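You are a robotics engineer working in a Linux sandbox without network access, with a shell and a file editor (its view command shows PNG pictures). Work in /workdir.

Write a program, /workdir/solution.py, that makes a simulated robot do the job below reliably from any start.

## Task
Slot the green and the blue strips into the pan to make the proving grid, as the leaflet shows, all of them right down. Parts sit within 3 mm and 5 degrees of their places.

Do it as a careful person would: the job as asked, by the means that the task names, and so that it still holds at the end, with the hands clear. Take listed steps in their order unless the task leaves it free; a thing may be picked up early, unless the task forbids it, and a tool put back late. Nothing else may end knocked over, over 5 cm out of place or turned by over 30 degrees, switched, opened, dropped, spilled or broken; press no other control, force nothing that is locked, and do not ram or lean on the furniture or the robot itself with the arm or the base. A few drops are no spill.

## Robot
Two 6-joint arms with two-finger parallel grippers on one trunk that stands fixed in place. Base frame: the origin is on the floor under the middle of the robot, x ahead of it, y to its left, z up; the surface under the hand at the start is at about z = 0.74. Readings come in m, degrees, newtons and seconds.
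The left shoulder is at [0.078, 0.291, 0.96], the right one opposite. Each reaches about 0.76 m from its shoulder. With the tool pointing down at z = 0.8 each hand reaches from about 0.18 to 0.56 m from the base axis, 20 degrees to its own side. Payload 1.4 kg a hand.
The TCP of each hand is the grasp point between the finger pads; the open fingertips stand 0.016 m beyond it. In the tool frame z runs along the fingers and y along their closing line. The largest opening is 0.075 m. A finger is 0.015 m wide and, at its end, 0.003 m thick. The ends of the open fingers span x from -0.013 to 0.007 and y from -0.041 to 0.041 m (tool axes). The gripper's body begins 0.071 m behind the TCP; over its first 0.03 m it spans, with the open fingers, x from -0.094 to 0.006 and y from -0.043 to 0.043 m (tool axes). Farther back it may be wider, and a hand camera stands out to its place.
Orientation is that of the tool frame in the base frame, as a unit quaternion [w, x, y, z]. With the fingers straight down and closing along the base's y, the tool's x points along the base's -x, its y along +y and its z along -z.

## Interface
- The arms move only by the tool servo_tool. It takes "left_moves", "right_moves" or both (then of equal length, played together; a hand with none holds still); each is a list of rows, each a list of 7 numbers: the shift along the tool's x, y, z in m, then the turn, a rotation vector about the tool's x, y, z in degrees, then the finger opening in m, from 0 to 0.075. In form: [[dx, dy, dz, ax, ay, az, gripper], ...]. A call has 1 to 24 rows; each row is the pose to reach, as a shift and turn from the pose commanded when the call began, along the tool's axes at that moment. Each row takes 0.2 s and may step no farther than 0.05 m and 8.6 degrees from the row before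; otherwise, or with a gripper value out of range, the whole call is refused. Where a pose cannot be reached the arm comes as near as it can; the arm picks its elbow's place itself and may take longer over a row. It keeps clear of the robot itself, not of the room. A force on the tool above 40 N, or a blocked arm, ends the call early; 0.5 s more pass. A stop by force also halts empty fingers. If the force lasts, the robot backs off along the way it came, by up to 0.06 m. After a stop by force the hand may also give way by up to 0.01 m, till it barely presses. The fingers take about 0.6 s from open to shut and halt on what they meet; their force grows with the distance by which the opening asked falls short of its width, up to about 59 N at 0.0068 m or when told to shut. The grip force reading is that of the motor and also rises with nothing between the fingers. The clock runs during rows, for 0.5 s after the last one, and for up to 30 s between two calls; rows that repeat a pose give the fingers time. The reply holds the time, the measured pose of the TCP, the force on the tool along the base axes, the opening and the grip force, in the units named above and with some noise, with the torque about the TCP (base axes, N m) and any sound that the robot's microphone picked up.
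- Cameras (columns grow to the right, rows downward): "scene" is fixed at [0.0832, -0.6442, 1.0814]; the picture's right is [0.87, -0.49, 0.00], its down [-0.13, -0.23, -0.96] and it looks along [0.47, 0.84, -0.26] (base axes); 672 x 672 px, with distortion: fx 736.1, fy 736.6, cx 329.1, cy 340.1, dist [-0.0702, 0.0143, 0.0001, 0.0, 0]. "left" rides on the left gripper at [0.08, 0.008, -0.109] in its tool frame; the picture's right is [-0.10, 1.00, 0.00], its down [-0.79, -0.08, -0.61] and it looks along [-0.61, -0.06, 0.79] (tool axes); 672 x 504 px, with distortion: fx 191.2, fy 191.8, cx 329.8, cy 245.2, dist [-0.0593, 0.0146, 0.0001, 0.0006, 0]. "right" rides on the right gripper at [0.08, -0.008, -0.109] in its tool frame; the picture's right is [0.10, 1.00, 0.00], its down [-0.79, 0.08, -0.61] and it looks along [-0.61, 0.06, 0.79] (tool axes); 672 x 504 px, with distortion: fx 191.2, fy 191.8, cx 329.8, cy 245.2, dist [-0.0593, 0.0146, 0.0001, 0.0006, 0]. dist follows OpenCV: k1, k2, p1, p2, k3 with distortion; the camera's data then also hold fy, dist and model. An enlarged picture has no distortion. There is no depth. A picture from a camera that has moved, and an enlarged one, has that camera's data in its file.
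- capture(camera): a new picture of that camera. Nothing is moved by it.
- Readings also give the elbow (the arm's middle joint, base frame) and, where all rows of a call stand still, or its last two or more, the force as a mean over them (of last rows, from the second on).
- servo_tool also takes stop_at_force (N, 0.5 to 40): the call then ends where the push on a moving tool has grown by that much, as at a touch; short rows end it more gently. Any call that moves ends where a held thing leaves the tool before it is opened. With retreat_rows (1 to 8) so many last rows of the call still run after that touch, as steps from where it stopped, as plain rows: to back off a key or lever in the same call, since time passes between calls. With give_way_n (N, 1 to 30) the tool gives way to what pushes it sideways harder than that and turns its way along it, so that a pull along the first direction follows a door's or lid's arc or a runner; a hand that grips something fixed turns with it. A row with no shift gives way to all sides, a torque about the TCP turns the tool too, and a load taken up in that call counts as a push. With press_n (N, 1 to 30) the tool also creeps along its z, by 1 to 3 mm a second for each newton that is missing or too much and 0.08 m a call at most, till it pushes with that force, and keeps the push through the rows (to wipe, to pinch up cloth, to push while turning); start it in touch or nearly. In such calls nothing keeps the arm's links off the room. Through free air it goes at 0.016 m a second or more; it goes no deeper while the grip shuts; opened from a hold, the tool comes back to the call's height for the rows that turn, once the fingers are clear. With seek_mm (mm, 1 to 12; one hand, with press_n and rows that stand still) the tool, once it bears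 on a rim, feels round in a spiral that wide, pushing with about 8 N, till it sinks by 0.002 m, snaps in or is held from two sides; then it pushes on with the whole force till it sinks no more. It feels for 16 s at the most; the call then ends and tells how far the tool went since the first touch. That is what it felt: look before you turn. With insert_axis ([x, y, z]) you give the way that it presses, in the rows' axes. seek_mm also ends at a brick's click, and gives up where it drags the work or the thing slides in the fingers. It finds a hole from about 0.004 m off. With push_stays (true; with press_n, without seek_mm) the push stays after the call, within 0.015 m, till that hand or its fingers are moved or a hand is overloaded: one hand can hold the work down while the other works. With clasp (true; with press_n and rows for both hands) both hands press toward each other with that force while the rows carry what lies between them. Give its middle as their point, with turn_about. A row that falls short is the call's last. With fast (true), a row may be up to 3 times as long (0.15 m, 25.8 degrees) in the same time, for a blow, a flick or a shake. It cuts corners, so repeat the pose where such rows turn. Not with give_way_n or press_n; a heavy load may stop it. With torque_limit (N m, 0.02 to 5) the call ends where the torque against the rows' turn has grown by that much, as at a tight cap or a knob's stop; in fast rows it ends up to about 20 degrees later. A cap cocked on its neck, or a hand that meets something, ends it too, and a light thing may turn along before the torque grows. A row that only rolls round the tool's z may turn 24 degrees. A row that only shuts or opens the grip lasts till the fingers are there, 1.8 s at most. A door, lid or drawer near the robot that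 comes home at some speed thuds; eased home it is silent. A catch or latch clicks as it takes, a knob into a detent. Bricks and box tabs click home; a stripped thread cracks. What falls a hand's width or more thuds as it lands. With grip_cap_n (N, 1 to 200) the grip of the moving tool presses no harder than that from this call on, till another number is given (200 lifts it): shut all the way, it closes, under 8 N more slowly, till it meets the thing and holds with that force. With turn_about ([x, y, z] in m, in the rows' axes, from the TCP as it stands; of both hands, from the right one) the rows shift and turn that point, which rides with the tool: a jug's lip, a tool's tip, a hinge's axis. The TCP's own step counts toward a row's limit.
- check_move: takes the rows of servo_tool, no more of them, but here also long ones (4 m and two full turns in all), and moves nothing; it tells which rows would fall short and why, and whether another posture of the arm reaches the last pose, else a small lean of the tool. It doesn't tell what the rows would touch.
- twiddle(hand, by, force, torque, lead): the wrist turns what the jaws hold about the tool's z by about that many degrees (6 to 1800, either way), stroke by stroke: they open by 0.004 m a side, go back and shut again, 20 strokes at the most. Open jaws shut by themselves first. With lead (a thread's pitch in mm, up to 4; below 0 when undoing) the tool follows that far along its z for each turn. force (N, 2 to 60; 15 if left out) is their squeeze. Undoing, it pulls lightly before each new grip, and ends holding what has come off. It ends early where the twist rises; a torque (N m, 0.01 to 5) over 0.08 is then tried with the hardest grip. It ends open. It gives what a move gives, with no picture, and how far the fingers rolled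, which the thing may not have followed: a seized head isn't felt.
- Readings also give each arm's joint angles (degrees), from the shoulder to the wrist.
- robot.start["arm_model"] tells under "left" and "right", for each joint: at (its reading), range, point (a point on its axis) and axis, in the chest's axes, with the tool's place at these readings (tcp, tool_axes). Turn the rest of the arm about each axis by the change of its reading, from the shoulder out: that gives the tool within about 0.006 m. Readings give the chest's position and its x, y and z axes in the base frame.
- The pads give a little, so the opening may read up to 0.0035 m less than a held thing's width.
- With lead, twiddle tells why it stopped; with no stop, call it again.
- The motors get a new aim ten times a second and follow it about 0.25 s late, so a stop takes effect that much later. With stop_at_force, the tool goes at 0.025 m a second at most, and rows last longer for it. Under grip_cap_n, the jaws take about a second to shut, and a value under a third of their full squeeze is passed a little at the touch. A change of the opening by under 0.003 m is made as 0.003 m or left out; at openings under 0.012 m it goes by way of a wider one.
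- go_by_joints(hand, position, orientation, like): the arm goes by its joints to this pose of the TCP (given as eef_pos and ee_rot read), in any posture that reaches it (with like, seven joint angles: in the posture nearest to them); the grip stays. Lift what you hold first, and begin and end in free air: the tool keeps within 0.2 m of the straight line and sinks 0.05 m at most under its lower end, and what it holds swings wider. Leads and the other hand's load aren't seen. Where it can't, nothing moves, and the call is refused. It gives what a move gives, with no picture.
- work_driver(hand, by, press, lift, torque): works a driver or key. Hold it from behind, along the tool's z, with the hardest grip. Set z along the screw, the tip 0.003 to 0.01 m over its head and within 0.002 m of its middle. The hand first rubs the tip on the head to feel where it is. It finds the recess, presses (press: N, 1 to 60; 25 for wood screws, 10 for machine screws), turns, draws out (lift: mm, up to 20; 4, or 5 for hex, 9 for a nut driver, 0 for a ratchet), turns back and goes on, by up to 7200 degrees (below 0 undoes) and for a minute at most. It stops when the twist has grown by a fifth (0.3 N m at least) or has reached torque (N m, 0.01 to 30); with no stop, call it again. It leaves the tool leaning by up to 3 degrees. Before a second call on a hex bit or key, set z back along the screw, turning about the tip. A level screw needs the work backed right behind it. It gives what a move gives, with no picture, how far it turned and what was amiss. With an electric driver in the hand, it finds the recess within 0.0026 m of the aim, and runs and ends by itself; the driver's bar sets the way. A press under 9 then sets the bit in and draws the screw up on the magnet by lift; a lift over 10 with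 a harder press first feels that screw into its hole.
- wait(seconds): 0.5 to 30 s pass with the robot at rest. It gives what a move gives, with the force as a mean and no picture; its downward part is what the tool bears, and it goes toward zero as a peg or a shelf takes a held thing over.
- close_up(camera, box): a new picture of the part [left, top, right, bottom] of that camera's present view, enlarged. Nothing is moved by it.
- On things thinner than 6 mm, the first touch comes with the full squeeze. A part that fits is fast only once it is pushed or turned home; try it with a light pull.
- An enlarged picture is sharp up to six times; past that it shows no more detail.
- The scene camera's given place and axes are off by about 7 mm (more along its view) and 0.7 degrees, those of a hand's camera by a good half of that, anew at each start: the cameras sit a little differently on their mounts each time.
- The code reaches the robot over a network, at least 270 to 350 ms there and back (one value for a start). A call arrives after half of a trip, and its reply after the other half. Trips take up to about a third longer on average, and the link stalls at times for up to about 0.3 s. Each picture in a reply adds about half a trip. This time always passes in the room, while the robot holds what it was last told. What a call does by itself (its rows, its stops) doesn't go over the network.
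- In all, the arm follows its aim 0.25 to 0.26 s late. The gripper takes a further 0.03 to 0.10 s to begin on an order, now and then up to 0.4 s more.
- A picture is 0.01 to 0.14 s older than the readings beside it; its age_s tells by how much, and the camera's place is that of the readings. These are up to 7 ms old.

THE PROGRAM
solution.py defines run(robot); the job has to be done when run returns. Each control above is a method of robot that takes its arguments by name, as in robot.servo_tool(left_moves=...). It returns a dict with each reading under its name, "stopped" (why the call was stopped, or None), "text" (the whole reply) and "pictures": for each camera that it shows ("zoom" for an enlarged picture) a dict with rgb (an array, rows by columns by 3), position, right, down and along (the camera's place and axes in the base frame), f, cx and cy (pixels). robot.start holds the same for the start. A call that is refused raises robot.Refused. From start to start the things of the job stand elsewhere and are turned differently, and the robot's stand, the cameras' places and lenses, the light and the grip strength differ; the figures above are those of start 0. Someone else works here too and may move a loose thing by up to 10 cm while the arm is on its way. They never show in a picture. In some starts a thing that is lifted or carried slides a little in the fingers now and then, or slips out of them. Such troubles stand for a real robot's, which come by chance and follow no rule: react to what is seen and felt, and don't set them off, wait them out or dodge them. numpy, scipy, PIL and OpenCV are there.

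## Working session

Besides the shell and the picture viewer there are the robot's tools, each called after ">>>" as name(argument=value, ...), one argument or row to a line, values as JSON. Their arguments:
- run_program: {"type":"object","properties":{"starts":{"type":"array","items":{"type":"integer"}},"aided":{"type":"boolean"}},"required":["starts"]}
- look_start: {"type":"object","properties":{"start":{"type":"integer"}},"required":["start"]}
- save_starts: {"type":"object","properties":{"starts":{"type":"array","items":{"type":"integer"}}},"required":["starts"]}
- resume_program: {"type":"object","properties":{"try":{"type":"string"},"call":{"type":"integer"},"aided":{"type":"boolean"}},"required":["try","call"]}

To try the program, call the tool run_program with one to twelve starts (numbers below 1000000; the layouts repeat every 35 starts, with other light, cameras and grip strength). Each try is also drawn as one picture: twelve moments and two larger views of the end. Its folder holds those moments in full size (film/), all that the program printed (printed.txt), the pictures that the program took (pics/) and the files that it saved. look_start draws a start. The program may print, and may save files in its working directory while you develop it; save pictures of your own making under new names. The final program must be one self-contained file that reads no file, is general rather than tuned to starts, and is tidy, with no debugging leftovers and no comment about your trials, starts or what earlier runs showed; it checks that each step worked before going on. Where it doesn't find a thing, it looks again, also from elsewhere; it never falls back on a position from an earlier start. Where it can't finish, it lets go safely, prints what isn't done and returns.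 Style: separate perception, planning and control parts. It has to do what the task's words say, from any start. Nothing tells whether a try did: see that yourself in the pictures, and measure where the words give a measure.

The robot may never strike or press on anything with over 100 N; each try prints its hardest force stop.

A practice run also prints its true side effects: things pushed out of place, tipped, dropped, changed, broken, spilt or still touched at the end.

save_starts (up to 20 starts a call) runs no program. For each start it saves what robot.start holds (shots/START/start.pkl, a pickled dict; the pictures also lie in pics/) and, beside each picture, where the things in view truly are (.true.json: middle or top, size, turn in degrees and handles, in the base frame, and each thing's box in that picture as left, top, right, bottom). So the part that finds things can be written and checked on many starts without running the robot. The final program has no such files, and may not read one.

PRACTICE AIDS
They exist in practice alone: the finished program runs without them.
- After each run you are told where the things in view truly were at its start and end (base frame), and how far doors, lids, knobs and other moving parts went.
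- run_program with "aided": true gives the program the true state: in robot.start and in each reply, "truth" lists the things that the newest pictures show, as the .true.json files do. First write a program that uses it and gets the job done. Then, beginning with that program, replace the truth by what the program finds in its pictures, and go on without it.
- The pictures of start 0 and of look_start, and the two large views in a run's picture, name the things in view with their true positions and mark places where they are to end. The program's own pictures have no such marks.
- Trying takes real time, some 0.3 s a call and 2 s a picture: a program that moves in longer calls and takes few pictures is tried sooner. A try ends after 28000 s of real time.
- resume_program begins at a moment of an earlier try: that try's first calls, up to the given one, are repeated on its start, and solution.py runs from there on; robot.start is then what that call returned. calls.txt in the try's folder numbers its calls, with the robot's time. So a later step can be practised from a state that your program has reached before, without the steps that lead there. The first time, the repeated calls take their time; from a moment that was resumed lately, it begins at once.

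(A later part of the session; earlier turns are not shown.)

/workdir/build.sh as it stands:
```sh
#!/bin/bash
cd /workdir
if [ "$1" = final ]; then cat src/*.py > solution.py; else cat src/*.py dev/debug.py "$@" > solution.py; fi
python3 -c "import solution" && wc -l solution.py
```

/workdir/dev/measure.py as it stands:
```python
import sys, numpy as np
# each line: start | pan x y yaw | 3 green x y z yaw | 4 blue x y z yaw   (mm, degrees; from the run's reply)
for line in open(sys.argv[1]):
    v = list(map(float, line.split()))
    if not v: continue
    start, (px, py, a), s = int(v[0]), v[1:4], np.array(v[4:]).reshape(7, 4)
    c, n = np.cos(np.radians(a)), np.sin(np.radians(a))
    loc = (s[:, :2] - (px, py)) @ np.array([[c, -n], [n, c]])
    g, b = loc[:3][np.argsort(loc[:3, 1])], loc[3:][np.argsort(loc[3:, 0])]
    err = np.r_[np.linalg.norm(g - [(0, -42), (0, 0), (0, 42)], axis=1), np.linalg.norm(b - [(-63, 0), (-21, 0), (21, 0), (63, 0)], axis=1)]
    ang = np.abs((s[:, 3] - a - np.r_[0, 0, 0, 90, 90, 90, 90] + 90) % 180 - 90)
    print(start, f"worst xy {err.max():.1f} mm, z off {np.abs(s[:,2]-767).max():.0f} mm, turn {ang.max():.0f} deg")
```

>>> run_program(
  starts=[229,257,249,244,201,211,210,240,271,291,284,224],
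)

```text
start 229: the program ran to its end; ended at 929 s after 369 calls; force stops 0; side effects: none; picture: runs/037_start229/film.png
truly, at the start (base frame, m): slotted pan middle [0.512, 0.042, 0.754], turned -93.0 degrees; long green strip middle [0.49, 0.21, 0.764], turned 0.0 degrees; long green strip middle [0.49, 0.246, 0.764], turned 0.0 degrees; long green strip middle [0.49, 0.282, 0.764], turned 0.0 degrees; short blue strip middle [0.49, -0.11, 0.764], turned 0.0 degrees; short blue strip middle [0.49, -0.146, 0.764], turned 0.0 degrees; short blue strip middle [0.49, -0.182, 0.764], turned 0.0 degrees; short blue strip middle [0.49, -0.218, 0.764], turned 0.0 degrees; brass screw cap middle [0.455, 0.495, 0.747], turned -90.0 degrees; red knob middle [0.51, 0.425, 0.755], turned -90.0 degrees; small crock middle [0.535, -0.42, 0.812], turned 180.0 degrees; press stand middle [0.515, 0.62, 0.781], turned -90.0 degrees; plunger middle [0.565, 0.495, 0.794], turned -90.0 degrees; brass noodle die middle [0.455, 0.745, 0.745], turned -90.0 degrees
truly, at the end (base frame, m): slotted pan middle [0.392, 0.048, 0.754], turned -93.0 degrees; long green strip middle [0.434, 0.046, 0.767], turned -93.0 degrees; long green strip middle [0.392, 0.048, 0.767], turned -92.0 degrees; long green strip middle [0.35, 0.05, 0.767], turned -93.0 degrees; short blue strip middle [0.389, -0.015, 0.767], turned -2.0 degrees; short blue strip middle [0.391, 0.027, 0.767], turned -2.0 degrees; short blue strip middle [0.393, 0.069, 0.767], turned -2.0 degrees; short blue strip middle [0.395, 0.111, 0.767], turned -3.0 degrees; small crock middle [0.535, -0.42, 0.812], turned 180.0 degrees; red knob middle [0.51, 0.425, 0.755], turned -90.0 degrees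; brass screw cap middle [0.455, 0.495, 0.747], turned -90.0 degrees; plunger middle [0.565, 0.495, 0.794], turned -90.0 degrees; press stand middle [0.515, 0.62, 0.781], turned -90.0 degrees

start 257: the program ran to its end; ended at 948 s after 380 calls; force stops 0; side effects: none; picture: runs/037_start257/film.png
truly, at the start (base frame, m): slotted pan middle [0.431, 0.116, 0.754], turned 15.0 degrees; long green strip middle [0.54, 0.26, 0.764], turned 0.0 degrees; long green strip middle [0.54, 0.296, 0.764], turned 0.0 degrees; long green strip middle [0.54, 0.332, 0.764], turned 0.0 degrees; short blue strip middle [0.54, -0.06, 0.764], turned 0.0 degrees; short blue strip middle [0.54, -0.096, 0.764], turned 0.0 degrees; short blue strip middle [0.54, -0.132, 0.764], turned 0.0 degrees; short blue strip middle [0.54, -0.168, 0.764], turned 0.0 degrees; small crock middle [0.585, -0.37, 0.812], turned 180.0 degrees; brass screw cap middle [0.505, 0.545, 0.747], turned -90.0 degrees; red knob middle [0.56, 0.475, 0.755], turned -90.0 degrees
truly, at the end (base frame, m): slotted pan middle [0.359, 0.089, 0.754], turned 15.0 degrees; long green strip middle [0.348, 0.13, 0.767], turned 15.0 degrees; long green strip middle [0.359, 0.089, 0.767], turned 15.0 degrees; long green strip middle [0.37, 0.049, 0.767], turned 15.0 degrees; short blue strip middle [0.42, 0.106, 0.767], turned 105.0 degrees; short blue strip middle [0.38, 0.095, 0.767], turned 105.0 degrees; short blue strip middle [0.339, 0.084, 0.767], turned 105.0 degrees; short blue strip middle [0.299, 0.073, 0.767], turned 105.0 degrees; small crock middle [0.585, -0.37, 0.812], turned 180.0 degrees; red knob middle [0.56, 0.475, 0.755], turned -90.0 degrees; brass screw cap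 middle [0.505, 0.545, 0.747], turned -90.0 degrees; plunger middle [0.615, 0.545, 0.794], turned -90.0 degrees

start 249: the program ran to its end; ended at 906 s after 348 calls; force stops 0; side effects: none; picture: runs/037_start249/film.png
truly, at the start (base frame, m): slotted pan middle [0.495, 0.065, 0.754], turned -179.0 degrees; long green strip middle [0.49, 0.21, 0.764], turned 0.0 degrees; long green strip middle [0.49, 0.246, 0.764], turned 0.0 degrees; long green strip middle [0.49, 0.282, 0.764], turned 0.0 degrees; short blue strip middle [0.49, -0.11, 0.764], turned 0.0 degrees; short blue strip middle [0.49, -0.146, 0.764], turned 0.0 degrees; short blue strip middle [0.49, -0.182, 0.764], turned 0.0 degrees; short blue strip middle [0.49, -0.218, 0.764], turned 0.0 degrees; brass screw cap middle [0.455, 0.495, 0.747], turned -90.0 degrees; red knob middle [0.51, 0.425, 0.755], turned -90.0 degrees; small crock middle [0.535, -0.42, 0.812], turned 180.0 degrees; press stand middle [0.515, 0.62, 0.781], turned -90.0 degrees; plunger middle [0.565, 0.495, 0.794], turned -90.0 degrees; brass noodle die middle [0.455, 0.745, 0.745], turned -90.0 degrees
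truly, at the end (base frame, m): slotted pan middle [0.393, 0.064, 0.754], turned -179.0 degrees; long green strip middle [0.392, 0.106, 0.767], turned 1.0 degrees; long green strip middle [0.393, 0.064, 0.767], turned 1.0 degrees; long green strip middle [0.394, 0.022, 0.767], turned 1.0 degrees; short blue strip middle [0.456, 0.065, 0.767], turned 91.0 degrees; short blue strip middle [0.414, 0.064, 0.767], turned 91.0 degrees; short blue strip middle [0.372, 0.063, 0.767], turned 91.0 degrees; short blue strip middle [0.33, 0.062, 0.767], turned 91.0 degrees; small crock middle [0.535, -0.42, 0.812], turned 180.0 degrees; red knob middle [0.51, 0.425, 0.755], turned -90.0 degrees; brass screw cap middle [0.455, 0.495, 0.747], turned -90.0 degrees; plunger middle [0.565, 0.495, 0.794], turned -90.0 degrees; press stand middle [0.515, 0.62, 0.781], turned -90.0 degrees

start 244: the program ran to its end; ended at 868 s after 352 calls; force stops 0; side effects: none; picture: runs/037_start244/film.png
truly, at the start (base frame, m): slotted pan middle [0.454, 0.111, 0.754], turned -1.0 degrees; long green strip middle [0.54, 0.26, 0.764], turned 0.0 degrees; long green strip middle [0.54, 0.296, 0.764], turned 0.0 degrees; long green strip middle [0.54, 0.332, 0.764], turned 0.0 degrees; short blue strip middle [0.54, -0.06, 0.764], turned 0.0 degrees; short blue strip middle [0.54, -0.096, 0.764], turned 0.0 degrees; short blue strip middle [0.54, -0.132, 0.764], turned 0.0 degrees; short blue strip middle [0.54, -0.168, 0.764], turned 0.0 degrees; small crock middle [0.585, -0.37, 0.812], turned 180.0 degrees; brass screw cap middle [0.505, 0.545, 0.747], turned -90.0 degrees; red knob middle [0.56, 0.475, 0.755], turned -90.0 degrees
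truly, at the end (base frame, m): slotted pan middle [0.375, 0.106, 0.754], turned 0.0 degrees; long green strip middle [0.375, 0.148, 0.767], turned 0.0 degrees; long green strip middle [0.375, 0.106, 0.767], turned 0.0 degrees; long green strip middle [0.375, 0.064, 0.767], turned 0.0 degrees; short blue strip middle [0.438, 0.106, 0.767], turned 90.0 degrees; short blue strip middle [0.396, 0.106, 0.767], turned 90.0 degrees; short blue strip middle [0.354, 0.106, 0.767], turned 90.0 degrees; short blue strip middle [0.312, 0.106, 0.767], turned 90.0 degrees; small crock middle [0.585, -0.37, 0.812], turned 180.0 degrees; red knob middle [0.56, 0.475, 0.755], turned -90.0 degrees; brass screw cap middle [0.505, 0.545, 0.747], turned -90.0 degrees; plunger middle [0.615, 0.545, 0.794], turned -90.0 degrees

start 201: the program ran to its end; ended at 874 s after 339 calls; force stops 0; side effects: none; picture: runs/037_start201/film.png
truly, at the start (base frame, m): slotted pan middle [0.45, 0.068, 0.754], turned -86.0 degrees; long green strip middle [0.49, 0.21, 0.764], turned 0.0 degrees; long green strip middle [0.49, 0.246, 0.764], turned 0.0 degrees; long green strip middle [0.49, 0.282, 0.764], turned 0.0 degrees; short blue strip middle [0.49, -0.11, 0.764], turned 0.0 degrees; short blue strip middle [0.49, -0.146, 0.764], turned 0.0 degrees; short blue strip middle [0.49, -0.182, 0.764], turned 0.0 degrees; short blue strip middle [0.49, -0.218, 0.764], turned 0.0 degrees; brass screw cap middle [0.455, 0.495, 0.747], turned -90.0 degrees; small crock middle [0.535, -0.42, 0.812], turned 180.0 degrees; red knob middle [0.51, 0.425, 0.755], turned -90.0 degrees; press stand middle [0.515, 0.62, 0.781], turned -90.0 degrees; plunger middle [0.565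, 0.495, 0.794], turned -90.0 degrees; brass noodle die middle [0.455, 0.745, 0.745], turned -90.0 degrees
truly, at the end (base frame, m): slotted pan middle [0.398, 0.033, 0.754], turned -86.0 degrees; long green strip middle [0.44, 0.035, 0.767], turned -86.0 degrees; long green strip middle [0.399, 0.032, 0.767], turned -86.0 degrees; long green strip middle [0.357, 0.029, 0.767], turned -86.0 degrees; short blue strip middle [0.403, -0.03, 0.767], turned 4.0 degrees; short blue strip middle [0.4, 0.012, 0.767], turned 4.0 degrees; short blue strip middle [0.397, 0.054, 0.767], turned 4.0 degrees; short blue strip middle [0.395, 0.096, 0.767], turned 4.0 degrees; small crock middle [0.535, -0.42, 0.812], turned 180.0 degrees; red knob middle [0.51, 0.425, 0.755], turned -90.0 degrees; brass screw cap middle [0.455, 0.495, 0.747], turned -90.0 degrees; plunger middle [0.565, 0.495, 0.794], turned -90.0 degrees; press stand middle [0.515, 0.62, 0.781], turned -90.0 degrees
[40] the pan is not where it was

start 211: the program ran to its end; ended at 895 s after 375 calls; force stops 0; side effects: none; picture: runs/037_start211/film.png
truly, at the start (base frame, m): slotted pan middle [0.513, 0.043, 0.754], turned 78.0 degrees; long green strip middle [0.49, 0.21, 0.764], turned 0.0 degrees; long green strip middle [0.49, 0.246, 0.764], turned 0.0 degrees; long green strip middle [0.49, 0.282, 0.764], turned 0.0 degrees; short blue strip middle [0.49, -0.11, 0.764], turned 0.0 degrees; short blue strip middle [0.49, -0.146, 0.764], turned 0.0 degrees; short blue strip middle [0.49, -0.182, 0.764], turned 0.0 degrees; short blue strip middle [0.49, -0.218, 0.764], turned 0.0 degrees; small crock middle [0.535, -0.42, 0.812], turned 180.0 degrees; red knob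 middle [0.51, 0.425, 0.755], turned -90.0 degrees
truly, at the end (base frame, m): slotted pan middle [0.358, 0.065, 0.754], turned 78.0 degrees; long green strip middle [0.399, 0.056, 0.767], turned -102.0 degrees; long green strip middle [0.358, 0.065, 0.767], turned -102.0 degrees; long green strip middle [0.317, 0.074, 0.767], turned -102.0 degrees; short blue strip middle [0.345, 0.004, 0.767], turned -12.0 degrees; short blue strip middle [0.354, 0.045, 0.767], turned -12.0 degrees; short blue strip middle [0.363, 0.086, 0.767], turned -12.0 degrees; short blue strip middle [0.372, 0.127, 0.767], turned -12.0 degrees; small crock middle [0.535, -0.42, 0.812], turned 180.0 degrees; red knob middle [0.51, 0.425, 0.755], turned -90.0 degrees; brass screw cap middle [0.455, 0.495, 0.747], turned -90.0 degrees; plunger middle [0.565, 0.495, 0.794], turned -90.0 degrees; press stand middle [0.515, 0.62, 0.781], turned -90.0 degrees

start 210: the program ran to its end; ended at 720 s after 297 calls; force stops 0; side effects: none; picture: runs/037_start210/film.png
truly, at the start (base frame, m): slotted pan middle [0.436, 0.055, 0.754], turned -9.0 degrees; long green strip middle [0.49, 0.21, 0.764], turned 0.0 degrees; long green strip middle [0.49, 0.246, 0.764], turned 0.0 degrees; long green strip middle [0.49, 0.282, 0.764], turned 0.0 degrees; short blue strip middle [0.49, -0.11, 0.764], turned 0.0 degrees; short blue strip middle [0.49, -0.146, 0.764], turned 0.0 degrees; short blue strip middle [0.49, -0.182, 0.764], turned 0.0 degrees; short blue strip middle [0.49, -0.218, 0.764], turned 0.0 degrees; small crock middle [0.535, -0.42, 0.812], turned 180.0 degrees; red knob middle [0.51, 0.425, 0.755], turned -90.0 degrees
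truly, at the end (base frame, m): slotted pan middle [0.436, 0.055, 0.754], turned -9.0 degrees; long green strip middle [0.442, 0.096, 0.767], turned -9.0 degrees; long green strip middle [0.436, 0.055, 0.767], turned -9.0 degrees; long green strip middle [0.43, 0.013, 0.767], turned -9.0 degrees; short blue strip middle [0.498, 0.046, 0.767], turned 81.0 degrees; short blue strip middle [0.456, 0.052, 0.767], turned 81.0 degrees; short blue strip middle [0.415, 0.058, 0.767], turned 81.0 degrees; short blue strip middle [0.373, 0.064, 0.767], turned 81.0 degrees; small crock middle [0.535, -0.42, 0.812], turned 180.0 degrees; red knob middle [0.51, 0.425, 0.755], turned -90.0 degrees; brass screw cap middle [0.455, 0.495, 0.747], turned -90.0 degrees; plunger middle [0.565, 0.495, 0.794], turned -90.0 degrees; press stand middle [0.515, 0.62, 0.781], turned -90.0 degrees

start 240: the program ran to its end; ended at 716 s after 294 calls; force stops 0; side effects: none; picture: runs/037_start240/film.png
truly, at the start (base frame, m): slotted pan middle [0.408, 0.055, 0.754], turned 173.0 degrees; long green strip middle [0.49, 0.21, 0.764], turned 0.0 degrees; long green strip middle [0.49, 0.246, 0.764], turned 0.0 degrees; long green strip middle [0.49, 0.282, 0.764], turned 0.0 degrees; short blue strip middle [0.49, -0.11, 0.764], turned 0.0 degrees; short blue strip middle [0.49, -0.146, 0.764], turned 0.0 degrees; short blue strip middle [0.49, -0.182, 0.764], turned 0.0 degrees; short blue strip middle [0.49, -0.218, 0.764], turned 0.0 degrees; small crock middle [0.535, -0.42, 0.812], turned 180.0 degrees; red knob middle [0.51, 0.425, 0.755], turned -90.0 degrees
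truly, at the end (base frame, m): slotted pan middle [0.408, 0.055, 0.754], turned 173.0 degrees; long green strip middle [0.413, 0.097, 0.767], turned -8.0 degrees; long green strip middle [0.408, 0.055, 0.767], turned -7.0 degrees; long green strip middle [0.403, 0.014, 0.767], turned -7.0 degrees; short blue strip middle [0.47, 0.047, 0.767], turned 83.0 degrees; short blue strip middle [0.429, 0.053, 0.767], turned 83.0 degrees; short blue strip middle [0.387, 0.058, 0.767], turned 83.0 degrees; short blue strip middle [0.345, 0.063, 0.767], turned 83.0 degrees; small crock middle [0.535, -0.42, 0.812], turned 180.0 degrees; red knob middle [0.51, 0.425, 0.755], turned -90.0 degrees; brass screw cap middle [0.455, 0.495, 0.747], turned -90.0 degrees; plunger middle [0.565, 0.495, 0.794], turned -90.0 degrees; press stand middle [0.515, 0.62, 0.781], turned -90.0 degrees

start 271: the program ran to its end; ended at 890 s after 355 calls; force stops 0; side effects: none; picture: runs/037_start271/film.png
truly, at the start (base frame, m): slotted pan middle [0.45, 0.068, 0.754], turned -86.0 degrees; long green strip middle [0.49, 0.21, 0.764], turned 0.0 degrees; long green strip middle [0.49, 0.246, 0.764], turned 0.0 degrees; long green strip middle [0.49, 0.282, 0.764], turned 0.0 degrees; short blue strip middle [0.49, -0.11, 0.764], turned 0.0 degrees; short blue strip middle [0.49, -0.146, 0.764], turned 0.0 degrees; short blue strip middle [0.49, -0.182, 0.764], turned 0.0 degrees; short blue strip middle [0.49, -0.218, 0.764], turned 0.0 degrees; small crock middle [0.535, -0.42, 0.812], turned 180.0 degrees; red knob middle [0.51, 0.425, 0.755], turned -90.0 degrees; brass screw cap middle [0.455, 0.495, 0.747], turned -90.0 degrees; proving grid leaflet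 middle [0.763, 0.126, 0.873], turned -87.0 degrees; plunger middle [0.565, 0.495, 0.794], turned -90.0 degrees
truly, at the end (base frame, m): slotted pan middle [0.372, 0.055, 0.754], turned -86.0 degrees; long green strip middle [0.414, 0.057, 0.767], turned -86.0 degrees; long green strip middle [0.372, 0.054, 0.767], turned -86.0 degrees; long green strip middle [0.33, 0.051, 0.767], turned -86.0 degrees; short blue strip middle [0.376, -0.008, 0.767], turned 4.0 degrees; short blue strip middle [0.373, 0.034, 0.767], turned 4.0 degrees; short blue strip middle [0.37, 0.075, 0.767], turned 4.0 degrees; short blue strip middle [0.367, 0.117, 0.767], turned 4.0 degrees; small crock middle [0.535, -0.42, 0.812], turned 180.0 degrees; red knob middle [0.51, 0.425, 0.755], turned -90.0 degrees; brass screw cap middle [0.455, 0.495, 0.747], turned -90.0 degrees; plunger middle [0.565, 0.495, 0.794], turned -90.0 degrees; press stand middle [0.515, 0.62, 0.781], turned -90.0 degrees

start 291: the program ran to its end; ended at 867 s after 351 calls; force stops 0; side effects: none; picture: runs/037_start291/film.png
truly, at the start (base frame, m): slotted pan middle [0.48, 0.064, 0.754], turned -88.0 degrees; long green strip middle [0.49, 0.21, 0.764], turned 0.0 degrees; long green strip middle [0.49, 0.246, 0.764], turned 0.0 degrees; long green strip middle [0.49, 0.282, 0.764], turned 0.0 degrees; short blue strip middle [0.49, -0.11, 0.764], turned 0.0 degrees; short blue strip middle [0.49, -0.146, 0.764], turned 0.0 degrees; short blue strip middle [0.49, -0.182, 0.764], turned 0.0 degrees; short blue strip middle [0.49, -0.218, 0.764], turned 0.0 degrees; small crock middle [0.535, -0.42, 0.812], turned 180.0 degrees; red knob middle [0.51, 0.425, 0.755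], turned -90.0 degrees; brass screw cap middle [0.455, 0.495, 0.747], turned -90.0 degrees; plunger middle [0.565, 0.495, 0.794], turned -90.0 degrees
truly, at the end (base frame, m): slotted pan middle [0.378, 0.064, 0.754], turned -88.0 degrees; long green strip middle [0.42, 0.065, 0.767], turned -88.0 degrees; long green strip middle [0.378, 0.063, 0.767], turned -88.0 degrees; long green strip middle [0.337, 0.062, 0.767], turned -88.0 degrees; short blue strip middle [0.381, 0.001, 0.767], turned 2.0 degrees; short blue strip middle [0.379, 0.043, 0.767], turned 2.0 degrees; short blue strip middle [0.378, 0.084, 0.767], turned 2.0 degrees; short blue strip middle [0.376, 0.127, 0.767], turned 2.0 degrees; small crock middle [0.535, -0.42, 0.812], turned 180.0 degrees; red knob middle [0.51, 0.425, 0.755], turned -90.0 degrees; brass screw cap middle [0.455, 0.495, 0.747], turned -90.0 degrees; plunger middle [0.565, 0.495, 0.794], turned -90.0 degrees; press stand middle [0.515, 0.62, 0.781], turned -90.0 degrees

start 284: the program ran to its end; ended at 1102 s after 423 calls; force stops 0; side effects: none; picture: runs/037_start284/film.png
truly, at the start (base frame, m): slotted pan middle [0.495, 0.065, 0.754], turned -179.0 degrees; long green strip middle [0.49, 0.21, 0.764], turned 0.0 degrees; long green strip middle [0.49, 0.246, 0.764], turned 0.0 degrees; long green strip middle [0.49, 0.282, 0.764], turned 0.0 degrees; short blue strip middle [0.49, -0.11, 0.764], turned 0.0 degrees; short blue strip middle [0.49, -0.146, 0.764], turned 0.0 degrees; short blue strip middle [0.49, -0.182, 0.764], turned 0.0 degrees; short blue strip middle [0.49, -0.218, 0.764], turned 0.0 degrees; small crock middle [0.535, -0.42, 0.812], turned 180.0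 degrees; red knob middle [0.51, 0.425, 0.755], turned -90.0 degrees
truly, at the end (base frame, m): slotted pan middle [0.394, 0.064, 0.754], turned -179.0 degrees; long green strip middle [0.393, 0.106, 0.767], turned 1.0 degrees; long green strip middle [0.394, 0.064, 0.767], turned 1.0 degrees; long green strip middle [0.395, 0.022, 0.767], turned 1.0 degrees; short blue strip middle [0.457, 0.065, 0.767], turned 91.0 degrees; short blue strip middle [0.415, 0.064, 0.767], turned 91.0 degrees; short blue strip middle [0.373, 0.063, 0.767], turned 91.0 degrees; short blue strip middle [0.331, 0.062, 0.767], turned 91.0 degrees; small crock middle [0.535, -0.42, 0.812], turned 180.0 degrees; red knob middle [0.51, 0.425, 0.755], turned -90.0 degrees; brass screw cap middle [0.455, 0.495, 0.747], turned -90.0 degrees; plunger middle [0.565, 0.495, 0.794], turned -90.0 degrees; press stand middle [0.515, 0.62, 0.781], turned -90.0 degrees
[275] the right hand was stopped:  6 (right hand): the held thing left

start 224: the program ran to its end; ended at 853 s after 343 calls; force stops 0; side effects: none; picture: runs/037_start224/film.png
truly, at the start (base frame, m): slotted pan middle [0.475, 0.043, 0.754], turned -85.0 degrees; long green strip middle [0.49, 0.21, 0.764], turned 0.0 degrees; long green strip middle [0.49, 0.246, 0.764], turned 0.0 degrees; long green strip middle [0.49, 0.282, 0.764], turned 0.0 degrees; short blue strip middle [0.49, -0.11, 0.764], turned 0.0 degrees; short blue strip middle [0.49, -0.146, 0.764], turned 0.0 degrees; short blue strip middle [0.49, -0.182, 0.764], turned 0.0 degrees; short blue strip middle [0.49, -0.218, 0.764], turned 0.0 degrees; brass screw cap middle [0.455, 0.495, 0.747], turned -90.0 degrees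; red knob middle [0.51, 0.425, 0.755], turned -90.0 degrees; small crock middle [0.535, -0.42, 0.812], turned 180.0 degrees; press stand middle [0.515, 0.62, 0.781], turned -90.0 degrees; plunger middle [0.565, 0.495, 0.794], turned -90.0 degrees; brass noodle die middle [0.455, 0.745, 0.745], turned -90.0 degrees
truly, at the end (base frame, m): slotted pan middle [0.419, 0.043, 0.754], turned -84.0 degrees; long green strip middle [0.461, 0.047, 0.767], turned -84.0 degrees; long green strip middle [0.419, 0.043, 0.767], turned -84.0 degrees; long green strip middle [0.378, 0.038, 0.767], turned -84.0 degrees; short blue strip middle [0.425, -0.02, 0.767], turned 6.0 degrees; short blue strip middle [0.421, 0.022, 0.767], turned 6.0 degrees; short blue strip middle [0.417, 0.064, 0.767], turned 6.0 degrees; short blue strip middle [0.413, 0.106, 0.767], turned 6.0 degrees; small crock middle [0.535, -0.42, 0.812], turned 180.0 degrees; red knob middle [0.51, 0.425, 0.755], turned -90.0 degrees; brass screw cap middle [0.455, 0.495, 0.747], turned -90.0 degrees; plunger middle [0.565, 0.495, 0.794], turned -90.0 degrees; press stand middle [0.515, 0.62, 0.781], turned -90.0 degrees
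```

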